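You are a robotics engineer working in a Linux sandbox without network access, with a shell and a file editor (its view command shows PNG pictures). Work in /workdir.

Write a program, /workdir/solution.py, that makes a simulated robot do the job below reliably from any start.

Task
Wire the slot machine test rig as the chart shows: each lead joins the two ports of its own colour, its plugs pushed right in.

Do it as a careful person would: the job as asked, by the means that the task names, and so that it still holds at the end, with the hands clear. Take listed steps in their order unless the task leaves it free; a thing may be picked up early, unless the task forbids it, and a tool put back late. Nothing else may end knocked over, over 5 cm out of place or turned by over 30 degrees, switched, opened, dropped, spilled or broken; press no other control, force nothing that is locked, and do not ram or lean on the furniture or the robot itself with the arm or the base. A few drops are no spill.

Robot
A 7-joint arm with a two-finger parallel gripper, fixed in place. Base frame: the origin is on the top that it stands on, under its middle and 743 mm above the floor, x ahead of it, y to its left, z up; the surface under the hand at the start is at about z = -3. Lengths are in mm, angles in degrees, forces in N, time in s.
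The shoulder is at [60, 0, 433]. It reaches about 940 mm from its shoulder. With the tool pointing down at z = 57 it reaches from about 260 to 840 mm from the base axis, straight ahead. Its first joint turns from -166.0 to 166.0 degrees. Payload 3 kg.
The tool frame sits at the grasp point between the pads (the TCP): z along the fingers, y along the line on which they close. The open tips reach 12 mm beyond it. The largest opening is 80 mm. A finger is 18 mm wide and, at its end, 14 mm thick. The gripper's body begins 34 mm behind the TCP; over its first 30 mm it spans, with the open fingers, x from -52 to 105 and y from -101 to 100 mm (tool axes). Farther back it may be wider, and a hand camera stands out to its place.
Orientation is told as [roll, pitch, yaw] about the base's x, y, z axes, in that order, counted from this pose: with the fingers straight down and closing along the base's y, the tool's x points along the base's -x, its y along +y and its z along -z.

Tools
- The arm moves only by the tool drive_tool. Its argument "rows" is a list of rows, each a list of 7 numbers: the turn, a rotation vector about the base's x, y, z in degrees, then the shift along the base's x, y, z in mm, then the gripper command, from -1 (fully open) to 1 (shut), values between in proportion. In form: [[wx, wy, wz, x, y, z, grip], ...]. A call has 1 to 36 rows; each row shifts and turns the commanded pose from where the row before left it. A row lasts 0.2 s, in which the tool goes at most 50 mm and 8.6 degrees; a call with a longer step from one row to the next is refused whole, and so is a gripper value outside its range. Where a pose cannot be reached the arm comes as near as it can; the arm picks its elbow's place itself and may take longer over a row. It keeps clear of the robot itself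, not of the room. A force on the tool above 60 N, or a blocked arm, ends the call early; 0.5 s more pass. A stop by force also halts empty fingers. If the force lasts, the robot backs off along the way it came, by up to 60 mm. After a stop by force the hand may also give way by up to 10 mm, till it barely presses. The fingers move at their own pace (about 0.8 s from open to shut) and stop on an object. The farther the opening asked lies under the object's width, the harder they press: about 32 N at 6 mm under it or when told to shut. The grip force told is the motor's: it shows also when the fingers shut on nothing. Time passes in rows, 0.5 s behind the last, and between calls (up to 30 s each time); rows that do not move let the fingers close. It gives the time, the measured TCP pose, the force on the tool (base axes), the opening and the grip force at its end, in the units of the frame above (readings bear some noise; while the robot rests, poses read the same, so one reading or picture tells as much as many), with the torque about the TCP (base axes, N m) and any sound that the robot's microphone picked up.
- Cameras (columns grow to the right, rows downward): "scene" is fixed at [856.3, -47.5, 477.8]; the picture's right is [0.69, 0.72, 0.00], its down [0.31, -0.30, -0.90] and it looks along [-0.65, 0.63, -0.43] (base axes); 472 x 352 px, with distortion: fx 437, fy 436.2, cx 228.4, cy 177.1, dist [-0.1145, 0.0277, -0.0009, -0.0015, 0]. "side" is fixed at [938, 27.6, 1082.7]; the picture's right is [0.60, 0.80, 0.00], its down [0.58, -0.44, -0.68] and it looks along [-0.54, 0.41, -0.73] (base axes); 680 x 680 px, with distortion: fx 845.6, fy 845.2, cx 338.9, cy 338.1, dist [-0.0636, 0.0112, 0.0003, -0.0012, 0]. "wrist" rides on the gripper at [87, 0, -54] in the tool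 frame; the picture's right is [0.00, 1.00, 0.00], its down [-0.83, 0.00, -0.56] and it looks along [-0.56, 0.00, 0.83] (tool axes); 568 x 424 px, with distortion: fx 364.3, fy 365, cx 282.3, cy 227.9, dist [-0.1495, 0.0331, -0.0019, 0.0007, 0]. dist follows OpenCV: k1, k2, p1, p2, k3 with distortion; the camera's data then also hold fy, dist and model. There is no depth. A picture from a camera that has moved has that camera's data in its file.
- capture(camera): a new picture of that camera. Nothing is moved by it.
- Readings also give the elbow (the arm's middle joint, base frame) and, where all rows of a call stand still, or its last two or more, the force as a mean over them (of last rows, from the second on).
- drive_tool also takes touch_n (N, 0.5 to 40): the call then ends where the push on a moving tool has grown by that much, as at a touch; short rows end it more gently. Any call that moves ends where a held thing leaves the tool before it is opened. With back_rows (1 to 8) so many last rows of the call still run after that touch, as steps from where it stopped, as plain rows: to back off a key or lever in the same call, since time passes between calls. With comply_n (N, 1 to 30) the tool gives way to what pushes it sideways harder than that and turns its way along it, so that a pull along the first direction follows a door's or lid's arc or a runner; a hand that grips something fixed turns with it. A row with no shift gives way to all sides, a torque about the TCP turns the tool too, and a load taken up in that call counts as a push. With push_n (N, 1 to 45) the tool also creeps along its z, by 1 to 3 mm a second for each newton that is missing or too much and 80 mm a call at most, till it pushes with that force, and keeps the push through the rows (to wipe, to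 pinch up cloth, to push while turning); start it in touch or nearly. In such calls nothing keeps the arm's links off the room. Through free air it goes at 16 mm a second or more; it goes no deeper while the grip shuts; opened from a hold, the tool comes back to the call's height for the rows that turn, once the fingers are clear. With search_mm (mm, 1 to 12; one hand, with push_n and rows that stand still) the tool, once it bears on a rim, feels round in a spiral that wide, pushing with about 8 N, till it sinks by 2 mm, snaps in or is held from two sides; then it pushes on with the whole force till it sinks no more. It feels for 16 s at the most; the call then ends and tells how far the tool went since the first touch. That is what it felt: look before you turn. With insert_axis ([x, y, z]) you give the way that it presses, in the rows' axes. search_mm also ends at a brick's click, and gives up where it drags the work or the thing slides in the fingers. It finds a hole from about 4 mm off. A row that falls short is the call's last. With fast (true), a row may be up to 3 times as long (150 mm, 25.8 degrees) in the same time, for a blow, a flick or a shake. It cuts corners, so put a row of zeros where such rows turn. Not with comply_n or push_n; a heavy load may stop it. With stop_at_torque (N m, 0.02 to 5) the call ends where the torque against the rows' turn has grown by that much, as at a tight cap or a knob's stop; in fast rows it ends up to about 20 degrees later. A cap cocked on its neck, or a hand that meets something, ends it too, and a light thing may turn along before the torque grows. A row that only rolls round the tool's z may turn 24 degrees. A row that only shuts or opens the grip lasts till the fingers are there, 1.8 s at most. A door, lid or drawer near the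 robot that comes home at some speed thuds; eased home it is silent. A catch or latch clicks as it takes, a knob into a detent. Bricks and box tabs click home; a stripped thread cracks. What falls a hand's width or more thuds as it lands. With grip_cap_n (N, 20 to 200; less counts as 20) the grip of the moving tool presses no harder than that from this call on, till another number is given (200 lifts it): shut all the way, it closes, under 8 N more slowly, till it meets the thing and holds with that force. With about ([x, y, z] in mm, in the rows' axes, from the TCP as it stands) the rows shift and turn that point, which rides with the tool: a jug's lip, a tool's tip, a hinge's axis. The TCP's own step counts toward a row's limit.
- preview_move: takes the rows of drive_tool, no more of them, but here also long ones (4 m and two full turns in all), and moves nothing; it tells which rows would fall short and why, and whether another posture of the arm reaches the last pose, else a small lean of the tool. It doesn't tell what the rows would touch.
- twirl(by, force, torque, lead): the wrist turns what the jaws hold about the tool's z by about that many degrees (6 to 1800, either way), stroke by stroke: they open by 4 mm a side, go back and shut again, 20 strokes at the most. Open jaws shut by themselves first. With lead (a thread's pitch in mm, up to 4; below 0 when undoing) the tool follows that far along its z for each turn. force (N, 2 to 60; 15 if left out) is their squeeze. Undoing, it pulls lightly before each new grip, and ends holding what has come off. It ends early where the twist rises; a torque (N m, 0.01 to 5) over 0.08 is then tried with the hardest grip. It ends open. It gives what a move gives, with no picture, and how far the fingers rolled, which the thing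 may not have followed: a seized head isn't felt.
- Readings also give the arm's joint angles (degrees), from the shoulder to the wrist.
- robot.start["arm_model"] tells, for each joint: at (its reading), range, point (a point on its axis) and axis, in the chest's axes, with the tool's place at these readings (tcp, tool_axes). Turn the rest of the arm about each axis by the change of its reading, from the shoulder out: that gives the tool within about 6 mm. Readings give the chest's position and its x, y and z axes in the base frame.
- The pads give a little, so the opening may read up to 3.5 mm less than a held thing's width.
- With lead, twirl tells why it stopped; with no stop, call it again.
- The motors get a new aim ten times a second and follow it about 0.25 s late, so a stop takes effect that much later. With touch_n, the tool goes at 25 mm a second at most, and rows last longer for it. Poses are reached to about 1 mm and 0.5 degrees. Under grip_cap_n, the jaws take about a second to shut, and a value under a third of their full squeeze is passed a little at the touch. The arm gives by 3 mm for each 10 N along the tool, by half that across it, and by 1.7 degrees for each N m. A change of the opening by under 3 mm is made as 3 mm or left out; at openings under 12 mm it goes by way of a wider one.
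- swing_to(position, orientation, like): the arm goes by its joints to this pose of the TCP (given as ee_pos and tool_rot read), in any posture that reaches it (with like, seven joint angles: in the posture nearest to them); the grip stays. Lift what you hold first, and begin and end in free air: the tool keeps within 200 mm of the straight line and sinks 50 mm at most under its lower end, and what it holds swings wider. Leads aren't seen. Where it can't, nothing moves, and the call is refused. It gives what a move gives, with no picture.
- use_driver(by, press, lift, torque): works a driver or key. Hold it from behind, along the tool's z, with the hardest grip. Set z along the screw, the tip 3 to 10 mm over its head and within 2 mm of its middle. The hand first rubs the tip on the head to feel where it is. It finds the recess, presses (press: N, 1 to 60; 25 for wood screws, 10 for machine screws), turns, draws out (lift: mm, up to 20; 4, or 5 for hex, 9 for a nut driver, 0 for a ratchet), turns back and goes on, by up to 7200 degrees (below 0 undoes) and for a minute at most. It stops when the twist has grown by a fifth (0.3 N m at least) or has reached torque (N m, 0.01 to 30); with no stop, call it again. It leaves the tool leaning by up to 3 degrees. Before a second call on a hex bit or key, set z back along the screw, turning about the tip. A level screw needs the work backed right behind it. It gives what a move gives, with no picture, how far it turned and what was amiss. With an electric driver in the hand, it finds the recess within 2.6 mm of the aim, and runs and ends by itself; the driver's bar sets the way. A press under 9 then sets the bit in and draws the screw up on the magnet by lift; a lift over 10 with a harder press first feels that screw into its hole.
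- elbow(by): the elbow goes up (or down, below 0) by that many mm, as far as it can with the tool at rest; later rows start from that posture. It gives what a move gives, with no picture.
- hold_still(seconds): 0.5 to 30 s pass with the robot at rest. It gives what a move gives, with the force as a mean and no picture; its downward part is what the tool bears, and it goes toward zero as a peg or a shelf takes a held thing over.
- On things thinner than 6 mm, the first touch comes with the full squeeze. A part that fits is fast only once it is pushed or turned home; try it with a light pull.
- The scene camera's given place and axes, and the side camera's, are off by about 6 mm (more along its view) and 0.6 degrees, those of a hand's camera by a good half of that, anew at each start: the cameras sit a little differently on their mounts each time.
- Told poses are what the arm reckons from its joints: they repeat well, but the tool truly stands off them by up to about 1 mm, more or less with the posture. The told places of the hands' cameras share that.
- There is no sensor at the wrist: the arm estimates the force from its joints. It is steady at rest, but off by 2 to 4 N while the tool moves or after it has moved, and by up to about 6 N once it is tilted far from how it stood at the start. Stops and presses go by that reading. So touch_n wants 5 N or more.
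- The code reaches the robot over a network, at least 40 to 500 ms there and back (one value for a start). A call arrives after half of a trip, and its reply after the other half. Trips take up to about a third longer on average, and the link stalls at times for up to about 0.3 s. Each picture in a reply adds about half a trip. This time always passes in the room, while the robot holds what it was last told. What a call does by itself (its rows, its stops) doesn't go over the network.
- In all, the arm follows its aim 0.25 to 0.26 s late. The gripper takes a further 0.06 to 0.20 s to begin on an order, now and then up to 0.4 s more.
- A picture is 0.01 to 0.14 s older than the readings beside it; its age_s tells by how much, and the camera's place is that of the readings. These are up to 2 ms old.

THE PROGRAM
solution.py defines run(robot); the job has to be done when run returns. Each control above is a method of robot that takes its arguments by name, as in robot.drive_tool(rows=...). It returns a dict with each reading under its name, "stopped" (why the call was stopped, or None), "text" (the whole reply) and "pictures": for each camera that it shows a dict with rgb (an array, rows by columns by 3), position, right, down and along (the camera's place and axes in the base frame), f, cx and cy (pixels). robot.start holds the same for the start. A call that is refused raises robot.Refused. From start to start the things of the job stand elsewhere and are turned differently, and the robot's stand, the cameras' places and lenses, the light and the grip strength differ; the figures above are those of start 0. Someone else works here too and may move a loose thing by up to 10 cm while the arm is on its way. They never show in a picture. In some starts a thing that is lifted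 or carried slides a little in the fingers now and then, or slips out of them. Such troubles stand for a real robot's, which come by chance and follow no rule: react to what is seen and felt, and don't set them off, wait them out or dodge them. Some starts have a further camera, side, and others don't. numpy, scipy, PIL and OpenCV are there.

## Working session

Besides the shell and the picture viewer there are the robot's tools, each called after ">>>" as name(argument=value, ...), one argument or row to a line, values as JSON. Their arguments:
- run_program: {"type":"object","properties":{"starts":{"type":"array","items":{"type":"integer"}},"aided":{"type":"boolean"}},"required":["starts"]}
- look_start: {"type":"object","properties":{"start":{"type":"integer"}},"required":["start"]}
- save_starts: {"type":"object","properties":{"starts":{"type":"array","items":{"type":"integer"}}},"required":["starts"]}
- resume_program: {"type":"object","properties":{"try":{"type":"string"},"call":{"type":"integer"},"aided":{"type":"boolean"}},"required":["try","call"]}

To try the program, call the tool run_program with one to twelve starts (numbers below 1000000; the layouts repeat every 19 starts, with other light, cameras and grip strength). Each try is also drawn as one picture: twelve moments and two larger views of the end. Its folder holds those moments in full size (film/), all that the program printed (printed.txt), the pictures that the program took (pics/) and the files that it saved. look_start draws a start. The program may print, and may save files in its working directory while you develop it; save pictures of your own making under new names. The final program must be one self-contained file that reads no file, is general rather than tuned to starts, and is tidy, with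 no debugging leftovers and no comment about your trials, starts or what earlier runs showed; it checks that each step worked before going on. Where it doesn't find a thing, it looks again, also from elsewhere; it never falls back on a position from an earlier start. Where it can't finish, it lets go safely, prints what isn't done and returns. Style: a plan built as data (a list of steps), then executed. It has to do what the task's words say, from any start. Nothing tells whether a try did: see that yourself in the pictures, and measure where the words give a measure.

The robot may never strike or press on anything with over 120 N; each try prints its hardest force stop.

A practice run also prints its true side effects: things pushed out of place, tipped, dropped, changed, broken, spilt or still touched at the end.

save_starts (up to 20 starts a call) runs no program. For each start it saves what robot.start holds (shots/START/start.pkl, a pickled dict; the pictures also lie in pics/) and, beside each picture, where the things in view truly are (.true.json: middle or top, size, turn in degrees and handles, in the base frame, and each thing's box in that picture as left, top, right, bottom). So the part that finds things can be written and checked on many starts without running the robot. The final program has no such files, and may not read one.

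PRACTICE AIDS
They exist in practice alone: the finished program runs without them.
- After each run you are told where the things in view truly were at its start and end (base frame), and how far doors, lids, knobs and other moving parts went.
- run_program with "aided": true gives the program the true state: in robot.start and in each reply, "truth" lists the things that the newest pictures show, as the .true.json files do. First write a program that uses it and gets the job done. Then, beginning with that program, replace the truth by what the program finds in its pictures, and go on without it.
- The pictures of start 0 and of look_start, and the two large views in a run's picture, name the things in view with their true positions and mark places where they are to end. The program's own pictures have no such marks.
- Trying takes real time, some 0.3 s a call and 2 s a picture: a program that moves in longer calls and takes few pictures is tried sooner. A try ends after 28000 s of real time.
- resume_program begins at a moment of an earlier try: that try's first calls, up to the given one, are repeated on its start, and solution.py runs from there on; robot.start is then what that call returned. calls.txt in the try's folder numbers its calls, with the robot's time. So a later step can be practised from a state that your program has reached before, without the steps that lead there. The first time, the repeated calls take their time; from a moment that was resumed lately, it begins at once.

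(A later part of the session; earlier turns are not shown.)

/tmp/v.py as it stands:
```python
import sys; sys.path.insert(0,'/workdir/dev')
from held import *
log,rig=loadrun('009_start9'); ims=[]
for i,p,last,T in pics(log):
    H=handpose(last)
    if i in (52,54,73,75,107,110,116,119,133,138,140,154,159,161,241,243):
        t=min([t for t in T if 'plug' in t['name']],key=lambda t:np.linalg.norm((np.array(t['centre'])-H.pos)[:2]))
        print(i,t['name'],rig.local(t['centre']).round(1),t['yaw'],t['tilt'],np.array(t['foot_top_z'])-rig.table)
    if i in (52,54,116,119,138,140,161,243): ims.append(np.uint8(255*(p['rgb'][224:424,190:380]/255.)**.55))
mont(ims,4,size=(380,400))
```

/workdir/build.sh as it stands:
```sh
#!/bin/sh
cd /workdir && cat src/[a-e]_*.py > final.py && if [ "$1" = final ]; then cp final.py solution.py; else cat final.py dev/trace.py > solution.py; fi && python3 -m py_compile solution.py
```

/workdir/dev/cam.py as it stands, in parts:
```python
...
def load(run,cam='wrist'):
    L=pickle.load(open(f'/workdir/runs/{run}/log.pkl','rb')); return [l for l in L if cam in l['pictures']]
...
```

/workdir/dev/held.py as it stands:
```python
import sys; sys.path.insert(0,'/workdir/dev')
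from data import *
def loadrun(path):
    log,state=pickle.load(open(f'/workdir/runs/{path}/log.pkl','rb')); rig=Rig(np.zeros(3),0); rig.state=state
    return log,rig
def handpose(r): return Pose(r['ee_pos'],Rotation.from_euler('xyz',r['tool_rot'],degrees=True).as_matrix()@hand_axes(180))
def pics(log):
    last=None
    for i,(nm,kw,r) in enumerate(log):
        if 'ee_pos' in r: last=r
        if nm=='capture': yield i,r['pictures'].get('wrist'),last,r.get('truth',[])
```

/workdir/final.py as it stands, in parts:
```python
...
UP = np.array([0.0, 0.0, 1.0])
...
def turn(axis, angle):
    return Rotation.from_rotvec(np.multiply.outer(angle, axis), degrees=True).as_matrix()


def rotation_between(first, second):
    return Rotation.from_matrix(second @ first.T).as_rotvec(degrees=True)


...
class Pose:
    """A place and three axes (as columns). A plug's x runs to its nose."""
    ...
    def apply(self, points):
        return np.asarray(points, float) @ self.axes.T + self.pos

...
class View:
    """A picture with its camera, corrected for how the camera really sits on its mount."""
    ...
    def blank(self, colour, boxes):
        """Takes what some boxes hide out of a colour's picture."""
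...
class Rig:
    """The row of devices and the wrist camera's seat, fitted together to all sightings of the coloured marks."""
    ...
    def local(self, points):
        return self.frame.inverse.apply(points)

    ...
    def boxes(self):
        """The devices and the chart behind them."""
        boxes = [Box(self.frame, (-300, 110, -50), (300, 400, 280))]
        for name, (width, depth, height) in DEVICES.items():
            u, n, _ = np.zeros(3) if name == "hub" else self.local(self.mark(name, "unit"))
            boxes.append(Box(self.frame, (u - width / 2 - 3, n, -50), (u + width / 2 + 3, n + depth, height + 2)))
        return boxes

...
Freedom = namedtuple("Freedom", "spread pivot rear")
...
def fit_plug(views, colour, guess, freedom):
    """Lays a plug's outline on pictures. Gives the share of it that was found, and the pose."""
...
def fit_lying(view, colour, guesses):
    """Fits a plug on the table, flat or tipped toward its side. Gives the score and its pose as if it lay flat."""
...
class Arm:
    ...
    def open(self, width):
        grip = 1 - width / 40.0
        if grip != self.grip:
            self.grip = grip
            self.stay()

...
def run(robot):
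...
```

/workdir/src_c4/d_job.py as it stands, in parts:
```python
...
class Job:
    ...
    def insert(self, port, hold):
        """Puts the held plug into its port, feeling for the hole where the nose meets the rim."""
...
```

```bash
cd /workdir && cat dev/brief.py dev/v.py dev/ed.py; cat runs/034_start2015/say.txt | cut -c1-420
```

```text
import sys,re,glob
# one line per step; ordinary successes are shortened
for run in [p for a in sys.argv[1:] for p in sorted(glob.glob(f'/workdir/runs/{a}' + ('_*' if '_' not in a else '')))]:
    print('==',run[14:]); steps=[]
    for l in open(f'{run}/say.txt'):
        if not l.startswith(' ') and not l.startswith(('overlook','recover')): steps.append([])
        if steps: steps[-1].append(l.strip())
    ok=[]; prev=None
    for s in steps:
        out=[]; npre=0
        for l in s:
            if l.startswith(('overlook','find_rig','withdraw','= port_order','recover')): continue
            if 'TOUCH' in l and ("'touch_n': 8" in l or "'touch_n': 7" in l): continue
            if l.startswith('ref'):
                if abs(float(l.split()[1][1:]))>2 or float(l.split()[2][1:])<0.5: out[-1]+=' '+l
                continue
            if 'preview' in l: npre+=1; continue
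            if l.startswith(('push','pull','ease')):
                m=re.findall(r'(-?\d+):(-?[\d.]+)(\w*)',l); k=[i for i,x in enumerate(m) if x[2]=='snap']
                if l.startswith('push') and k: l='push snap@%s'%(max([int(x[0]) for x in m[:k[0]+1]]))
                elif l.endswith('True'): l=l[:4]+(' %d:%s%s'%(max(abs(int(x[0])) for x in m),m[-1][1],m[-1][2]) if m else '')
                else: l=l[:5]+' '.join(f'{a}:{b}{c}' for a,b,c in m[:-1:max(1,len(m)//4)]+m[-1:])+' X'
            l=re.sub(r'connect |blueP|redP|greenP|yellowP|p\([^)]*\) P','',l).replace(', ',',').replace('= plan_shift','shift')
            if l.startswith(('lay','shift [G')): l=l[:3] if l[0]=='l' else 'to'+l[l.index('P(')+1:-1]
            l=re.sub(r'\((-?\d+)\.\d (-?\d+)\.\d \S+ h',r'(\1 \2 h',l); l=re.sub(r' +',' ',l).replace('[ ','[').replace('. ',' ').replace(' ]',']').replace('.]',']')
            out.append(l[:150])
        t=' | '.join(out)
        if re.fullmatch(r'make_room \[\w+ \w+\]',t): continue
        m=re.fullmatch(r'\[(\w)\w+ (\w)\w+\] \| ([^!]*lay \| )?pick [^|]* \| hold #\d+ (\[[^]]*\]) w \S+ s(\S+) \| ease[^|X]*\| push snap@(\d+) \| inspect #\d+ (\S+) p\((\S+) \S+ \S+\)',t)
        m2=re.fullmatch(r'\[(\w)\w+ (\w)\w+\] \| inspect #\d+ (\S+) p\((\S+) \S+ \S+\)',t)
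        if m:
            h=[float(x) for x in m[4][1:-1].split()]
            ok.append(f"{m[1]}{m[2]}{'*'*t.count('lay')}:{m[6]}N"+(f' hold{m[4]}s{m[5]}'+''.join(re.findall(r' ref \S+ \S+',t)) if max(map(abs,h))>1 or float(m[5])<0.6 else ''))
        elif m2: ok.append(m2[4]+(f'(s{m2[3]})' if float(m2[3])<0.6 else ''))
        elif t.startswith('make_room') and '!!' not in t and 'None' not in t: ok.append('room%d'%t.count('lay'))
        elif t:
            if ok: print(' ',*ok); ok=[]
            key=re.sub(r'[-\d.]+','',t)
            print('  same' if key==prev else t); prev=key
import sys,pickle,cv2,numpy as np
# v.py RUN call call ... [RUN call ...] -> /tmp/a.png
ims=[]
for a in sys.argv[1:]:
    if '_' in a: log=pickle.load(open(f'/workdir/runs/{a}/log.pkl','rb'))[0]; continue
    cam='wrist'
    if a[-1] in 'sd': cam={'s':'scene','d':'side'}[a[-1]]; a=a[:-1]
    i=int(a)%len(log)
    while cam not in log[i][2].get('pictures',{}): i-=1
    im=cv2.resize(log[i][2]['pictures'][cam]['rgb'][...,::-1],(568,424)); cv2.putText(im,str(i),(5,20),0,0.6,(255,255,255),2); ims.append(im)
c=min(len(ims),2 if len(ims)<5 else 3)
while len(ims)%c: ims.append(ims[0]*0)
cv2.imwrite('/tmp/a.png',np.vstack([np.hstack(ims[i:i+c]) for i in range(0,len(ims),c)]))
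class F:
    def __init__(s,name):
        import glob
        s.p=(glob.glob(f'/workdir/src/{name}_*.py') or [name])[0]; s.s=open(s.p).read()
    def __enter__(s): return s
    def __exit__(s,t,*a):
        if t is None: open(s.p,'w').write(s.s)
    def sub(s,a,b,new):
        i=s.s.index(a); j=s.s.index(b,i) if b else len(s.s); s.s=s.s[:i]+new+s.s[j:]
    def rep(s,a,b):
        assert a in s.s,a
        s.s=s.s.replace(a,b)
find_rig
overlook #35 redP(-17.2 -94.5 7.0 h-3) blueP(31.8 -38.0 7.0 h23) blueP(333.7 -59.7 7.0 h1) blueP(-93.1 -415.6 7.0 h-49) greenP(228.8 -113.9 7.0 h-12) greenP(139.4 -92.7 7.0 h-6)
overlook #38 yellowP(-173.9 -88.2 7.0 h-47) redP(-22.7 -113.3 7.0 h-37) blueP(32.6 -38.5 7.0 h22) greenP(141.1 -93.9 7.0 h-7) greenP(231.4 -115.0 7.0 h-2)
overlook #41 yellowP(-283.0 -53.0 7.0 h-26) yellowP(-171.9 -88.7 7.0 h-48) redP(-349.3 -106.9 7.0 h-25) redP(-21.6 -113.9 7.0 h-39)
= port_order [[blue unit] [yellow hub] [yellow unit] [blue hub] [green hub] [green unit] [red hub] [red unit]]
make_room [blue unit]
connect [blue unit]
      overlook #44 blueP(333.7 -59.5 7.0 h1) greenP(227.5 -114.5 7.0 h-12)
    = plan_shift [G(0, -9, 1, -4, 0, 0) P(198.7 -65.0 7.0 h0)]
    pick blueP(333.7 -59.5 7.0 h1) G(0, -9, 1, -4, 0, 0)
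    ref x-0.5 s0.81
    lay p(-4.5 1.8 9.9) P(198.7 -65.0 7.0 h0) 70
      overlook #68 blueP(202.4 -60.7 7.0 h36) blueP(31.1 -36.1 7.0 h20) greenP(230.0 -129.8 7.0 h-17) greenP(136.8 -100.2 7.0 h-9)
    pick blueP(202.4 -60.7 7.0 h36) G(22, 0, 0, -4, 0, 0)
    ref x1.0 s0.63
      hold #81 [-0.  -0.5  0. ] w 18.3 s0.58
      ease 7:7.8 8:7.9 8:7.1 11:7.0 14:6.7 17:6.4 19:5.8 = True
    inspect #102 1.00 p(-4.4 -2.4 0.8) [-0.  1.  6.] out true[-3.8 -3.2 -0.6] p1 y6
    #103 preview row 4, 5 (row 4: the arm is stretched; short by 37.0 mm and 1.0 degrees; no clear posture 
    #104 preview row 4, 5 (row 4: the arm is stretched; short by 50.0 mm and 1.0 degrees; no clear posture 
    #105 preview row 4, 5 (row 4: the arm is stretched; short by 25.0 mm and 0.0 degrees; no clear posture 
    #106 preview row 4, 5 (row 4: the arm is stretched; short by 57.0 mm and 1.0 degrees; no clear posture 
    #107 preview row 4, 5 (row 4: the arm is stretched; short by 19.0 mm and 0.0 degrees; no clear posture 
    #108 preview row 5, 6 (row 5: the arm is stretched; short by 63.0 mm and 1.0 degrees; no clear posture 
    #109 preview row 4 (row 4: the arm is stretched; short by 13.0 mm and 0.0 degrees; another posture of t
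    #110 preview row 5, 6 (row 5: the arm is stretched; short by 71.0 mm and 2.0 degrees; no clear posture 
    #111 preview row 4 (row 4: the arm is stretched; short by 8.0 mm and 0.0 degrees; another posture of th
    #112 preview row 5, 6 (row 5: the arm is stretched; short by 78.0 mm and 2.0 degrees; no clear posture 
    take P(26.3 -21.4 30.5 h6) R(-12, 0)
    out 8.0 8.0
    hold #126 [ 0.  -0.2 -1.4] w 7.1 s1.00 [-0.   1.9  0.3] w0 8.0 true[ 3.1 -0.6 -1.3] p0 y1
    ease 3:5.6 = True
  push 9:5.4 13:5.4 18:5.3 22:5.3 26:5.3 28:5.3 35:5.2 38:5.3 40:5.2 43:5.2 35:-0.9snap = None
  inspect #150 0.80 p(1.7 -0.1 -0.1)
make_room [yellow hub]
connect [yellow hub]
    overlook #153 yellowP(-283.1 -53.0 7.0 h-26) yellowP(-172.4 -88.6 7.0 h-47) redP(-21.8 -113.6 7.0 h-38) redP(-349.3 -106.7 7.0 h-26) blueP(16.9 -116.6 7.0 h48)
  pick yellowP(-172.4 -88.6 7.0 h-47) G(22, 0, 0, -4, 0, 0)
  ref x-0.2 s0.72
    hold #164 [ 0.  -0.1  0. ] w 18.1 s0.77
    ease 3:10.5 3:9.4 = True
  push 4:7.5 8:5.1 8:2.5 14:0.1snap 22:0.2 = None
  inspect #183 1.00 p(-0.3 -0.1 0.1)
make_room [yellow unit]
connect [yellow unit]
    overlook #186 yellowP(-200.9 -90.5 7.0 h41) redP(-349.5 -107.6 7.0 h-25)
    overlook #189 yellowP(-200.9 -90.2 7.0 h42) redP(-21.0 -113.8 7.0 h-39) redP(-348.6 -106.7 7.0 h-26) blueP(19.7 -118.3 7.0 h-131)
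  pick yellowP(-200.9 -90.2 7.0 h42) G(22, 0, 0, -4, 0, 0)
  ref x-0.2 s0.77
    hold #200 [ 0.  -0.3  0. ] w 18.1 s0.74
    ease 3:10.5 4:10.3 6:9.8 = True
  push 4:9.0 10:6.0 15:4.9 15:0.3snap 25:0.3 = None
  inspect #220 1.00 p(0.4 -0.4 0.1)
make_room [blue hub]
connect [blue hub]
    overlook #223 redP(-22.6 -112.7 7.0 h-36) blueP(16.7 -116.1 7.0 h48) greenP(130.3 -95.4 7.0 h-7)
  = plan_shift [G(22, 0, 0, -4, 0, 0) P(39.0 -95.0 7.0 h0)]
  pick blueP(16.7 -116.1 7.0 h48) G(22, 0, 0, -4, 0, 0)
  ref x-0.6 s0.96
  lay p(-4.6 0.0 8.8) P(39.0 -95.0 7.0 h0) 20
    overlook #244 redP(-23.0 -113.2 7.0 h-36) blueP(38.6 -95.2 7.0 h18) greenP(130.4 -90.6 7.0 h-15) greenP(241.5 -174.0 7.0 h-47)
  pick blueP(38.6 -95.2 7.0 h18) G(22, 0, 0, -4, 0, 0)
  ref x-0.5 s0.81
    hold #255 [ 0. -0.  0.] w 18.1 s0.81
    ease 5:7.2 6:6.8 8:6.4 10:6.1 = True
  push 7:6.1 11:5.2 14:2.4 16:-0.4snap 22:-0.5 = None
  inspect #276 1.00 p(1.0 0.3 0.0)
make_room [green hub]
connect [green hub]
    overlook #279 redP(-22.9 -112.7 7.0 h-37) greenP(143.8 -50.6 7.0 h-44) greenP(202.7 -157.9 7.0 h-68)
  = plan_shift [G(6, 6, 0, -4, 0, 0) P(117.0 -65.0 7.0 h0)]
  pick greenP(143.8 -50.6 7.0 h-44) G(6, 6, 0, -4, 0, 0)
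  ref x0.8 s0.96
  lay p(-3.2 -1.2 9.5) P(117.0 -65.0 7.0 h0) 70
    overlook #302 redP(-23.2 -112.5 7.0 h-37) greenP(122.0 -67.4 7.0 h-10) greenP(217.3 -150.2 7.0 h-11)
  pick greenP(122.0 -67.4 7.0 h-10) G(22, 0, 0, -4, 0, 0)
  ref x-0.4 s0.91
    hold #313 [0.  0.1 0. ] w 18.1 s0.89
    ease 2:11.0 4:10.6 5:9.7 = True
  push 5:8.7 8:6.0 13:5.3 19:4.3 17:0.1snap 25:0.1 = None
  inspect #334 1.00 p(-0.1 -0.3 -0.1)
make_room [green unit]
connect [green unit]
    overlook #337 blueP(10.3 -401.2 7.0 h-69) greenP(200.7 -138.4 7.0 h-72)
  = plan_shift [G(22, 0, 0, -4, 4.5, 0) P(205.0 -65.0 7.0 h0)]
  pick greenP(200.7 -138.4 7.0 h-72) G(22, 0, 0, -4, 4.5, 0)
  ref x-0.8 s0.76
  lay p(-4.8 0.0 12.9) P(205.0 -65.0 7.0 h0) 20
    overlook #358 greenP(197.7 -65.6 7.0 h-25)
  pick greenP(197.7 -65.6 7.0 h-25) G(22, 0, 0, -4, 0, 0)
  ref x-1.1 s0.77
    hold #369 [ 0.  -0.4  0. ] w 18.9 s0.65
    ease 1:10.5 3:10.0 = True
  push 6:9.3 9:8.9 12:8.4 19:7.9 23:7.0 29:6.9 33:6.8 37:6.7 41:6.6 43:6.5 45:6.3 48:5.8 45:5.4 52:4.8 50:4.7 51:4.5 46:4.1 49:3.9 48:3.7 46:3.1 48:3.0 51:2.0 = None
  inspect #411 0.08 p(-0.8 5.5 0.0) [ -0.   0. -15.] None true[-37.9  19.8 -19.6] p13 y-11
  !! connect #411 the plug is not right in w 43.9 s0.08
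recover
connect [green unit]
    overlook #414 redP(-23.4 -112.4 7.0 h-37) greenP(184.3 -56.2 7.0 h-11)
    overlook #417 redP(-24.2 -112.9 7.0 h-38) greenP(184.5 -56.6 7.0 h-10)
  pick greenP(184.5 -56.6 7.0 h-10) G(22, 0, 0, -4, 0, 0)
  ref x-0.2 s0.62
    hold #428 [ 0.  -0.1  0. ] w 18.9 s0.57
    ease 3:10.7 4:10.3 5:9.8 = True
  push 5:9.2 10:8.9 16:8.1 21:7.6 24:7.3 28:7.2 33:7.0 37:6.9 39:6.8 43:6.6 46:6.1 48:5.5 48:5.3 45:5.0 52:4.8 48:4.1 46:3.4 48:2.7 = None
  inspect #467 0.05 p(0.7 5.3 -0.0) [ -0.  -0. -18.] None true[-38.5  21.9 -19.6] p13 y-9
  !! connect #467 the plug is not right in w 44.1 s0.05
recover
connect [green unit]
    overlook #470 redP(-23.8 -112.6 7.0 h-37) greenP(182.5 -56.7 7.0 h-10)
    overlook #473 redP(-24.0 -113.0 7.0 h-38) greenP(183.1 -57.1 7.0 h-9)
  = plan_shift [None None]
  tug [green unit] arr Overview
    take P(178.2 -95.2 7.0 h2) G(0, 0, 1, 0, -1.6, 0)
      #486 t648 [ 203.7 -149.2  241.2] F [ 1.  0. -2.] w 44.3 {}  {'heard': 'thud, thud'}
    overlook #487 redP(-40.7 -92.4 7.0 h-20)
    overlook #490 redP(-40.5 -92.7 7.0 h-19) greenP(-91.5 -179.2 7.0 h115)
    overlook #493 redP(-38.5 -92.8 7.0 h-20) greenP(-90.5 -179.0 7.0 h125)
  = plan_shift [G(22, 0, 0, -9, 0, 0) P(194.5 -80.0 7.0 h0)]
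  pick greenP(-90.5 -179.0 7.0 h125) G(22, 0, 0, -9, 0, 0)
  ref x-0.2 s0.07
  lay p(-9.2 0.0 8.6) P(194.5 -80.0 7.0 h0) 20
    topple p(-9.2 0.0 8.6) P(194.5 -80.0 58.0 h0)
    overlook #514 redP(242.8 -186.8 7.0 h-166) greenP(183.4 -66.1 7.0 h31)
  pick greenP(183.4 -66.1 7.0 h31) G(22, 0, 0, -4, 0, 0)
  ref x0.6 s0.63
    overlook #529 greenP(182.9 -66.8 7.0 h31)
  = plan_shift [G(14, 0, 0, -4, 0, 0) P(205.0 -65.0 7.0 h0)]
  pick greenP(182.9 -66.8 7.0 h31) G(14, 0, 0, -4, 0, 0)
  ref x2.1 s0.62
  lay p(-1.9 0.0 8.1) P(205.0 -65.0 7.0 h0) 20
    overlook #550 redP(250.7 -193.3 7.0 h37) greenP(193.5 -66.8 7.0 h19)
  pick greenP(193.5 -66.8 7.0 h19) G(14, 0, 0, -4, 0, 0)
  ref x-0.0 s0.75
    hold #561 [ 0.  -0.2  0. ] w 18.9 s0.92
    ease 5:10.9 7:10.7 9:10.7 11:10.7 14:10.7 16:10.7 17:10.7 22:10.7 25:10.7 29:10.7 34:10.7 38:10.6 = False
    hold #580 [ 0.  -0.3  0. ] w 18.5 s0.94
    #583 t798 [204.9 -31.6  37. ] F [-1.  1. -3.] w 18.5 {'push_n': 10, 'search_mm': 3} in row 2: it sank and bears again, or is held from two sides; the c {'the tool went since the first touch': [0.7, 0.0, -0.3]}
    ease 4:10.5 5:10.5 7:10.6 8:10.6 11:10.5 14:10.6 18:10.6 19:10.6 23:10.5 28:10.5 32:10.5 37:10.5 42:10.5 = False
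    hold #600 [ 0.  -0.3  0. ] w 18.1 s0.98
    #603 t825 [204.2 -25.6  37.9] F [ 1. -2. -3.] w 18.1 {'push_n': 10, 'search_mm': 5} in row 2: it sank and bears again, or is held from two sides; the c {'the tool went since the first touch': [-0.7, 5.4, 0.5]}
    ease = True
  push 6:5.0 10:5.0 17:4.4 21:3.2 22:2.1 27:1.0snap = None
  inspect #617 0.98 p(-0.1 0.9 -0.2)
make_room [red hub]
    overlook #620 redP(-139.9 -65.0 7.0 h43)
    overlook #623 redP(-139.2 -65.0 7.0 h42)
  = plan_shift [G(22, 0, 0, -14, 0, 0) P(-259.2 -80.0 7.0 h0)]
  pick redP(-139.2 -65.0 7.0 h42) G(22, 0, 0, -14, 0, 0)
  ref x-0.4 s0.94
  lay p(-14.4 0.0 8.5) P(-259.2 -80.0 7.0 h0) 70
    #635 t865 [-210.6  -84.3   65. ] F [ 5.  6. -6.] w 18.1 {'touch_n': 14} TOUCH 
    !! lay #635 the plug caught on something or slipped out w 18.1 s0.94
recover
  #637 t869 [-209.4  -94.6   45.5] F [ 6.  8. -3.] w 18.1 {'touch_n': 8} TOUCH 
make_room [red hub]
connect [red hub]
    overlook #644 redP(205.4 -136.8 7.0 h-62)
    overlook #647 redP(205.1 -137.5 7.0 h-63)
  = plan_shift [G(22, 0, 0, -4, 4.5, 0) P(-19.9 -110.0 7.0 h0)]
  pick redP(205.1 -137.5 7.0 h-63) G(22, 0, 0, -4, 4.5, 0)
  ref x-0.5 s0.82
  lay p(-4.5 0.0 13.4) P(-19.9 -110.0 7.0 h0) 70
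    overlook #670 redP(-20.3 -110.4 7.0 h-0) redP(-208.0 -80.7 7.0 h-57)
  pick redP(-20.3 -110.4 7.0 h-0) G(22, 0, 0, -4, 0, 0)
  ref x0.3 s0.78
    hold #681 [ 0.  -0.1  0. ] w 18.1 s0.79
    ease 3:8.1 5:8.1 6:7.4 10:6.7 = True
  push 7:6.6 12:6.2 18:5.4 23:4.6 16:0.6snap 26:0.5 = None
  inspect #703 1.00 p(0.0 0.0 -0.0)
make_room [red unit]
connect [red unit]
    overlook #706 redP(-206.6 -81.5 7.0 h-57)
  = plan_shift [G(0, 0, 0, -19, 4.5, 0) P(-270.0 -80.0 7.0 h0)]
  pick redP(-206.6 -81.5 7.0 h-57) G(0, 0, 0, -19, 4.5, 0)
  ref x-1.2 s1.00
  lay p(-20.2 0.0 10.9) P(-270.0 -80.0 7.0 h0) 20
    overlook #727 redP(-269.7 -81.8 7.0 h-6)
  pick redP(-269.7 -81.8 7.0 h-6) G(22, 0, 0, -4, 0, 0)
  ref x-0.2 s0.66
    hold #738 [ 0.  -0.4  0. ] w 18.1 s0.83
    #741 t1029 [-344.5  -32.2   39.3] F [-0.  0. -3.] w 18.1 {'touch_n': 8} TOUCH 
    ease 0:9.2 2:8.6 4:7.9 5:7.5 7:7.2 = True
  push 7:7.2 12:6.0 18:4.8 14:0.1snap 24:0.2 = None
  inspect #760 1.00 p(0.3 0.3 0.1)
connect [blue unit]
  inspect #763 0.79 p(1.8 0.8 -0.1)
connect [yellow hub]
  inspect #766 1.00 p(-0.9 0.8 -0.0)
connect [yellow unit]
  inspect #772 1.00 p(-3.2 0.6 0.6) [ 0. -1. -1.] out true[-1.3 -0.3 -0.6] p-1 y-1
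  take P(-205.0 -20.9 29.7 h-1) R(0, 0)
  push 10:3.3 11:1.5 20:0.9 24:0.8 31:0.8 29:0.7 36:0.6 40:0.6 44:0.7 46:0.6 50:0.6 47:0.7 50:0.6 53:0.5 53:0.4 47:0.4 51:0.2 52:0.1 48:0.1 46:-0.1 48:-0.2 55:-0.1 47:-0.1 47:-0.0 49:0.0 53:0.1 58:0.2 45:-0.2 52:-0.2 = None
  inspect #817 0.70 p(1.2 0.0 0.1)
connect [blue hub]
  inspect #820 1.00 p(0.6 -0.0 0.1)
connect [green hub]
  inspect #823 1.00 p(-0.4 0.4 -0.1)
connect [green unit]
  inspect #826 0.98 p(0.3 0.7 -0.2)
connect [red hub]
  inspect #829 1.00 p(0.3 0.1 0.0)
connect [red unit]
  inspect #832 1.00 p(0.3 0.2 0.1)
withdraw
cpu 66 grip 50.8
```

```bash
cd /workdir && ls runs | tr '\n' ' ' | cut -c1-2500; ls dev; nproc; cat > dev/pitch.py <<'EOF'
import sys,glob,pickle,os
sys.path.insert(0,'/workdir')
from final import *
from multiprocessing import Pool
def cases(run):
    try: log,state=pickle.load(open(run+'/log.pkl','rb'))
    except Exception: return []
    if state is None or len(state)!=18: return []
    out=[]; last=None
    for i,(name,kw,r) in enumerate(log):
        if name=='drive_tool': last=r
        if name=='capture' and last and i+1<len(log) and log[i+1][0]=='drive_tool' and log[i+1][1].get('touch_n')==8 and last['gripper_width']>24:
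            T=[t for t in r.get('truth',[]) if 'plug' in t['name']]
            if not T: continue
            t=min(T,key=lambda t:np.linalg.norm((np.array(t['centre'])-last['ee_pos'])[:2]))
            j=max(k for k in range(i) if log[k][0]=='capture')
            out.append((run[14:],i,state,r['pictures']['wrist'],t,log[j][2]['pictures']['wrist']))
    return out
if __name__=='__main__':
    runs=[r for r in sorted(glob.glob('/workdir/runs/0*')) if int(r[14:17])>=20]
    with Pool(4) as p: C=[c for cs in p.map(cases,runs) for c in cs]
    pickle.dump(C,open('/tmp/picks.pkl','wb'))
    print(len(C)); print(C[0][4])
    print([(c[0],c[1],c[4]['name'],c[4]['tilt']) for c in C if abs(c[4]['tilt']-90)>2])
EOF
python3 dev/pitch.py
```

```text
002_start9 003_start9 004_start0 004_start1 004_start6 005_start9 006_start9 007_start0 007_start13 008_start1 008_start14 008_start17 008_start18 008_start2 008_start3 008_start4 008_start6 008_start7 008_start8 009_start9 010_start9 011_start9 012_start9 013_start9 014_start9 015_start9 016_start9 017_start0 017_start13 017_start2 017_start9 018_start0 018_start13 018_start2 018_start9 019_start9 020_start0 020_start13 020_start2 020_start9 021_start13 021_start2 021_start9 022_start13 022_start2 022_start9 023_start13 023_start18 023_start2 023_start6 024_start13 024_start18 024_start2 025_start1 025_start13 025_start18 025_start2 025_start3 025_start4 026_start1 026_start18 026_start2 027_start18 027_start2 027_start4 028_start1 028_start2 028_start4 029_start1 029_start5 029_start7 029_start8 030_start10 030_start11 030_start12 030_start14 030_start8 031_start12 032_start12 032_start15 032_start16 032_start17 033_start12 033_start17 034_start1900 034_start2015 034_start3116 034_start4221 
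base.py
brief.py
cam.py
core.py
data.py
e1.py
e2.py
e3.py
e4.py
e5.py
e6.py
ed.py
elb.py
held.py
holds.py
hp.py
insp.py
mont.py
plan.py
rec.py
see.py
show.sh
slides.py
sumx.py
surv.py
trace.py
v.py
x1.py
x2.py
x3.py
x4.py
x5.py
x6.py
x7.py
x8.py
x9.py
x_head.py
xh.py
2
322
{'name': 'blue plug', 'centre': [76.0, 817.0, 4.0], 'size': [19.0, 14.0, 55.0], 'yaw': 75.0, 'tilt': 90, 'foot_top_z': [-3.0, 11.0]}
[('025_start1', 70, 'blue plug', 80), ('025_start1', 227, 'blue plug', 83), ('025_start1', 254, 'blue plug', 86), ('025_start1', 564, 'green plug', 83), ('025_start18', 189, 'blue plug', 87), ('025_start18', 888, 'blue plug', 86), ('025_start18', 908, 'blue plug', 86), ('025_start4', 70, 'blue plug', 87), ('028_start1', 61, 'blue plug', 81), ('028_start4', 61, 'blue plug', 87), ('029_start1', 71, 'blue plug', 86), ('029_start1', 370, 'green plug', 82), ('029_start1', 506, 'green plug', 87), ('029_start1', 526, 'green plug', 87), ('030_start11', 159, 'yellow plug', 86), ('033_start17', 106, 'blue plug', 95), ('034_start2015', 72, 'blue plug', 84), ('034_start2015', 344, 'green plug', 82), ('034_start2015', 362, 'green plug', 78), ('034_start2015', 421, 'green plug', 77)]
```

```bash
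cd /workdir && cat > dev/pitch2.py <<'EOF'
import sys,glob,pickle,os
sys.path.insert(0,'/workdir')
from final import *
C=pickle.load(open('/tmp/picks.pkl','rb'))
PROPPED=Freedom((3,3,0.7,4,8,5),15,-30)
res=[]
for run,i,state,pic,t,prev in C:
    if t['foot_top_z'][0]-state[8]>8: continue
    rig=Rig(state[6:9],state[9]); rig.state=state
    colour=t['name'].split()[0]
    v=View(pic,rig.mount); v0=View(prev,rig.mount)
    if rig.local(v.eye)[1]>0: v.blank(colour,rig.boxes()[1:])
    g=Pose([*t['centre'][:2],rig.table+7],turn(UP,t['yaw']+90))
    s0,p0=fit_lying(v0,colour,[g,Pose(g.pos,turn(UP,t['yaw']-90))])
    s,p=fit_lying(v,colour,[p0])
    if s<0.45: continue
    out=[]
    for vs in ([v],[v0,v]):
        s2,p2=fit_plug(vs,colour,p,PROPPED)
        s2,p2=fit_plug(vs,colour,p2,PROPPED)
        d=p.inverse@p2
        out+=[s2,*rotation_between(np.eye(3),d.axes)[:2],d.apply([15,0,0])[2]]
    res.append((run,i,colour,90-t['tilt'],s,*out))
R=np.array([r[3:] for r in res])
for k in (4,8):
    e=R[:,k]-R[:,0]; print('err mean %.2f sd %.2f'%(e.mean(),e.std()),np.percentile(e,[0,1,5,50,95,99,100]).round(1))
for r in res:
    if abs(r[3])>2 or abs(r[7]-r[3])>4 or abs(r[11]-r[3])>3: print(*r[:4],*np.round(r[4:],2))
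EOF
./build.sh; python3 dev/pitch2.py
```

```text
err mean 0.33 sd 2.93 [-14.8  -4.7  -2.6  -0.1   4.5  11.5  18.2]
err mean 0.43 sd 2.16 [-9.3 -3.3 -2.2  0.2  3.8  7.8 13.4]
023_start18 189 blue 1 0.62 0.64 -0.54 10.25 0.62 0.65 -0.14 9.03 0.46
023_start18 212 blue 2 0.7 0.72 -1.11 8.64 0.99 0.62 -7.1 6.98 -0.39
023_start18 336 yellow 2 0.95 0.95 -0.16 5.11 0.35 1.0 -0.47 5.42 0.12
023_start18 404 yellow 1 0.91 0.91 -1.92 5.54 0.09 0.95 -1.08 4.28 0.49
023_start18 522 blue 2 0.69 0.57 -0.7 18.12 0.76 0.63 -6.09 7.85 -0.22
023_start18 548 blue 2 0.62 0.58 -1.13 20.22 0.88 0.65 -6.26 8.05 -0.06
023_start18 571 blue 2 0.63 0.65 -5.61 12.85 0.13 0.64 -6.13 6.97 -0.28
023_start18 594 blue 2 0.68 0.63 -6.63 9.15 0.05 0.63 -6.31 7.07 -0.03
023_start18 617 blue 2 0.65 0.69 -5.61 13.66 0.12 0.67 -6.63 7.18 -0.29
023_start6 242 red 0 0.68 0.96 -0.55 -14.79 1.15 0.96 0.04 -0.75 0.41
025_start1 70 blue 10 0.88 1.0 -0.81 13.91 1.06 1.0 -0.77 13.06 2.09
025_start1 131 blue 0 0.82 0.83 -0.15 8.47 -0.22 0.82 -0.9 12.42 -0.12
025_start1 227 blue 7 1.0 1.0 1.05 16.48 0.45 1.0 2.26 10.81 1.37
025_start1 254 blue 4 0.99 0.98 -1.07 10.96 0.73 0.99 -0.77 8.68 0.44
025_start1 422 blue 0 1.0 1.0 1.16 11.77 0.55 1.0 -0.05 1.96 1.12
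025_start1 439 blue 0 0.97 0.93 -0.67 3.32 0.77 0.97 -1.45 3.24 0.01
025_start1 498 blue 0 0.91 0.95 -0.56 3.57 0.43 0.98 -0.57 4.22 -0.41
025_start1 564 green 7 1.0 0.95 -0.01 4.93 -1.34 0.98 3.65 5.2 -0.55
025_start13 160 green 0 0.93 0.91 -2.18 -4.74 -0.26 0.95 -1.19 -3.39 0.31
025_start18 189 blue 3 0.99 0.95 -1.0 2.12 0.24 0.97 -0.4 2.94 0.82
025_start18 596 yellow 2 0.85 1.0 -1.53 7.8 0.53 0.99 -0.98 8.8 0.0
025_start18 865 blue 0 0.96 0.97 1.83 2.53 0.2 0.98 3.15 3.28 -1.03
025_start18 888 blue 4 0.99 0.99 0.85 6.88 0.15 0.98 0.65 6.79 0.06
025_start18 908 blue 4 0.96 0.96 0.4 5.24 0.68 0.97 0.22 5.73 0.83
025_start2 73 blue 2 0.91 1.0 -0.55 5.17 0.22 0.93 -3.86 7.71 1.35
025_start4 70 blue 3 1.0 0.99 -0.02 2.98 0.81 0.98 -0.31 3.28 0.69
025_start4 291 red 0 1.0 0.95 -0.82 4.05 0.04 1.0 2.59 0.27 0.93
028_start1 61 blue 9 0.92 1.0 -1.54 10.81 1.15 1.0 -0.49 12.4 1.9
028_start4 61 blue 3 0.91 0.87 -1.14 5.98 0.61 0.94 -4.51 7.94 -0.19
029_start1 71 blue 4 1.0 1.0 0.3 3.35 0.64 1.0 0.36 4.93 1.3
029_start1 167 yellow 0 0.95 1.0 1.47 -4.31 -0.68 1.0 -0.37 -4.5 0.23
029_start1 244 blue 0 1.0 1.0 2.43 3.44 0.35 1.0 0.72 3.91 0.86
029_start1 264 blue 0 0.91 0.95 -0.83 3.05 0.63 0.92 -1.04 3.06 0.24
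029_start1 370 green 8 1.0 1.0 0.86 3.57 -0.26 1.0 0.3 3.43 -0.31
029_start1 506 green 3 0.9 1.0 20.72 4.38 0.54 0.98 16.02 4.36 2.47
029_start1 526 green 3 0.89 0.99 20.48 3.66 0.89 0.96 16.44 2.83 3.01
029_start5 229 yellow 0 0.99 1.0 -1.03 5.4 0.88 1.0 1.71 2.83 1.11
030_start11 159 yellow 4 0.94 0.9 -0.59 4.39 0.87 0.98 -0.87 5.18 -0.06
030_start11 270 blue 0 1.0 1.0 -0.49 3.52 0.78 0.86 -0.65 3.43 -0.57
030_start12 70 blue -2 0.9 0.61 -0.46 2.73 -0.93 0.82 -3.52 6.28 0.74
030_start12 304 green 0 0.97 0.99 1.05 -4.11 -0.41 0.99 0.87 0.85 -0.6
030_start8 221 yellow 0 1.0 1.0 -0.48 3.81 -0.13 1.0 -0.7 3.72 -0.25
031_start12 49 blue 0 0.77 0.3 -1.38 -0.67 0.02 0.53 -12.53 -9.34 -0.3
032_start16 265 blue 0 0.85 1.0 -1.12 6.47 0.22 1.0 -1.43 0.81 0.58
032_start17 420 red 2 0.84 0.95 -0.13 -9.12 0.11 0.92 0.13 3.43 0.09
032_start17 454 red 0 1.0 1.0 -2.67 -5.04 -0.79 1.0 -0.8 0.83 -0.78
033_start17 106 blue -5 0.82 0.83 8.49 5.75 0.86 0.83 3.59 8.43 3.36
034_start2015 72 blue 6 0.95 1.0 -1.54 6.88 0.1 1.0 -1.33 6.89 0.07
034_start2015 344 green 8 0.91 0.86 -0.26 5.2 -0.91 0.93 -1.9 5.55 -0.29
034_start2015 362 green 12 0.77 1.0 2.64 11.54 -1.7 1.0 2.33 10.6 -1.01
034_start2015 421 green 13 0.77 0.98 1.75 11.64 -1.61 0.99 -0.13 10.87 -1.2
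```

```bash
cd /workdir && cat > dev/torq.py <<'EOF'
import sys,glob,pickle,os
sys.path.insert(0,'/workdir')
from final import *
log,state=pickle.load(open(f'/workdir/runs/{sys.argv[1]}/log.pkl','rb'))
rig=Rig(state[6:9],state[9]); rig.state=state
for span in sys.argv[2:]:
    a,b,c=map(int,span.split(':'))
    for i in range(a,b,c):
        name,kw,r=log[i]
        if name!='drive_tool': continue
        p=rig.local(r['ee_pos']); f=np.array(r['wrist_force'])@rig.frame.axes; t=np.array(r['torque'])@rig.frame.axes
        m=t+np.cross((p-[p[0],0,30])/1000,f)
        print(i,p.round(1),f.round(0),'M',m.round(2),r['gripper_width'])
    print()
EOF
python3 dev/torq.py 034_start2015 372:398:2 320:330:2 130:142:3 690:698:2
```

```text
372 [205.4 -33.   38.4] [-1.  1. -3.] M [ 0.19 -0.03 -0.08] 18.9
374 [205.3 -31.9  38.8] [ 1. -3. -3.] M [0.4  0.17 0.14] 18.9
376 [205.  -31.2  41.1] [ 0. -6. -1.] M [ 0.36  0.03 -0.  ] 18.9
378 [204.7 -30.2  41.3] [  1. -12.  -2.] M [ 0.13  0.06 -0.09] 18.9
380 [204.8 -28.9  40.9] [  0. -23.  -2.] M [ 0.25 -0.11  0.11] 18.9
382 [204.7 -28.7  41.2] [  2. -33.  -3.] M [ 0.36 -0.17  0.17] 18.9
384 [204.8 -28.5  41.3] [ -1. -41.  -4.] M [ 0.45 -0.31  0.03] 18.9
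386 [204.9 -28.2  41.7] [  1. -45.  -2.] M [ 0.66 -0.23  0.07] 18.9
388 [204.7 -27.6  41.7] [ -3. -45.   2.] M [ 0.29 -0.41  0.04] 18.9
390 [205.1 -26.6  42.2] [ -2. -50.  -1.] M [ 0.89 -0.01 -0.48] 18.9
392 [205.2 -25.6  43.5] [  2. -46.  -1.] M [ 0.72  0.53 -0.1 ] 18.9
394 [204.6 -25.5  43.4] [  0. -48.   1.] M [0.41 0.03 0.51] 18.9
396 [204.9 -25.   43.8] [ -6. -48.   4.] M [ 0.3  -0.61 -0.33] 18.9

320 [ 72. -31.  39.] [ 2.  0. -2.] M [0.06 0.09 0.05] 18.1
322 [ 71.7 -27.4  38.9] [-1. -8. -2.] M [ 0.35 -0.03  0.  ] 18.1
324 [ 71.9 -25.7  39. ] [ -0. -19.  -4.] M [0.38 0.01 0.04] 18.1
326 [ 72.2 -21.5  38.8] [  0. -25.  -6.] M [ 0.71 -0.02  0.24] 18.1
328 [ 72.2 -21.5  38.6] [-1. -0. -4.] M [ 0.38 -0.06  0.01] 27.1

130 [343.7 -51.5  33.6] [ 2. -3. -2.] M [ 0.06 -0.14  0.  ] 6.9
133 [343.5 -51.3  34. ] [  0. -13.  -3.] M [ 0.19 -0.22 -0.04] 6.9
136 [343.1 -51.2  34.9] [  3. -26.  -2.] M [-0.03  0.1  -0.13] 6.9
139 [342.9 -51.1  35.2] [  3. -38.  -0.] M [ 0.01  0.12 -0.04] 6.9

690 [-24.1 -27.3  38.1] [-0. -7. -5.] M [ 0.43  0.01 -0.15] 18.1
692 [-24.5 -26.1  38.2] [  1. -18.  -5.] M [ 0.37  0.01 -0.19] 18.1
694 [-24.4 -21.4  37.8] [ -2. -16.  -3.] M [ 0.1  -0.08 -0.11] 18.1
696 [-24.3 -21.2  38. ] [ 3. -6. -6.] M [ 0.34  0.1  -0.2 ] 18.1
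```

```bash
cd /workdir && python3 dev/torq.py 034_start2015 476:487:1; python3 dev/v.py 034_start2015 473 487 493 514; sed -i 's/PROPPED=Freedom((3,3,0.7,4,8,5),15,-30)/PROPPED=Freedom((3,3,0.4,0.1,8,5),15,-30)/; s/if abs(r\[3\])>2 or .*: print/if abs(r[3])>5 or r[7]>6: print/' dev/pitch2.py; python3 dev/pitch2.py
```

```text
476 [178.3 -95.   76.9] [-1.  1. -3.] M [ 0.25 -0.21 -0.09] 17.0
477 [178.2 -95.   11.3] [-3.  1.  1.] M [-0.18 -0.16 -0.11] 16.8
478 [178.1 -94.8  11.3] [-2.  1. -1.] M [ 0.09 -0.18  0.  ] 2.9
479 [178.1 -94.8  11.3] [-2.  1. -1.] M [ 0.08 -0.23 -0.07] 3.4
480 [ 205.1 -124.1   24.1] [-1.  2. -3.] M [ 0.17 -0.11 -0.34] 3.4
481 [ 204.7 -123.7   23.6] [-2.  1. -1.] M [ 0.02 -0.22 -0.38] 27.3
482 [ 204.7 -124.    33.7] [-1. -0. -3.] M [ 0.4  -0.06 -0.24] 27.3
483 [ 205.  -124.1   34. ] [-1.  1. -2.] M [ 0.25 -0.08 -0.27] 44.3
484 [ 204.9 -123.9   76.7] [-1. -0. -4.] M [ 0.58 -0.1  -0.22] 44.3
486 [ 203.7 -149.2  241.2] [ 1.  0. -2.] M [0.41 0.36 0.21] 44.3

err mean 0.51 sd 3.39 [-14.   -4.7  -2.8  -0.1   4.5  15.4  20.1]
err mean 0.94 sd 2.63 [-4.6 -3.  -2.   0.5  5.1 11.7 21.4]
023_start18 189 blue 1 0.62 0.6 0.01 11.59 0.24 0.7 -0.01 8.9 0.21
023_start18 212 blue 2 0.7 0.56 0.04 17.26 0.36 0.65 0.0 6.28 0.18
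023_start18 522 blue 2 0.69 0.56 0.02 18.89 0.34 0.66 0.04 16.29 -0.04
023_start18 548 blue 2 0.62 0.56 0.04 22.07 0.39 0.64 0.04 17.81 0.14
023_start18 571 blue 2 0.63 0.58 0.05 19.28 0.37 0.67 0.02 8.73 0.13
023_start18 594 blue 2 0.68 0.5 0.01 15.28 0.28 0.69 0.01 10.59 0.14
023_start18 617 blue 2 0.65 0.5 0.0 17.41 0.34 0.7 -0.01 8.36 0.12
025_start1 70 blue 10 0.88 1.0 -0.0 13.76 0.39 1.0 -0.0 13.79 1.26
025_start1 131 blue 0 0.82 0.83 -0.0 8.2 -0.08 0.83 -0.0 12.15 -0.02
025_start1 227 blue 7 1.0 1.0 0.0 17.06 0.19 1.0 0.04 11.36 0.7
025_start1 254 blue 4 0.99 0.98 -0.01 11.15 0.3 0.99 -0.01 9.28 0.2
025_start1 422 blue 0 1.0 1.0 0.01 12.33 0.21 1.0 -0.0 3.34 0.49
025_start1 564 green 7 1.0 0.95 0.0 3.75 -0.48 0.98 0.04 5.06 -0.22
025_start18 596 yellow 2 0.85 1.0 -0.01 8.56 0.17 0.99 -0.01 8.82 0.03
025_start18 888 blue 4 0.99 0.99 0.02 6.93 0.21 0.98 0.02 6.79 0.09
028_start1 61 blue 9 0.92 1.0 0.0 12.57 0.37 1.0 -0.0 14.63 0.98
028_start2 64 blue 2 0.89 0.92 0.0 6.18 0.27 0.96 -0.0 5.64 0.59
028_start4 61 blue 3 0.91 0.9 -0.01 6.51 0.26 0.96 -0.01 7.52 -0.16
029_start1 370 green 8 1.0 1.0 0.0 3.42 -0.09 1.0 0.0 3.39 -0.14
029_start1 506 green 3 0.9 0.54 -0.05 12.49 0.37 0.66 0.03 8.07 1.02
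029_start5 229 yellow 0 0.99 1.0 -0.0 7.05 0.29 0.98 0.03 6.81 0.22
032_start16 265 blue 0 0.85 1.0 -0.01 6.06 0.03 1.0 -0.02 1.96 0.2
034_start2015 72 blue 6 0.95 1.0 -0.01 7.04 0.05 1.0 -0.01 7.24 0.05
034_start2015 344 green 8 0.91 0.85 -0.0 4.28 -0.31 0.91 -0.03 5.02 -0.15
034_start2015 362 green 12 0.77 1.0 0.0 10.59 -0.66 1.0 0.01 9.78 -0.55
034_start2015 421 green 13 0.77 0.99 -0.0 9.95 -0.62 0.99 -0.0 9.38 -0.64
```

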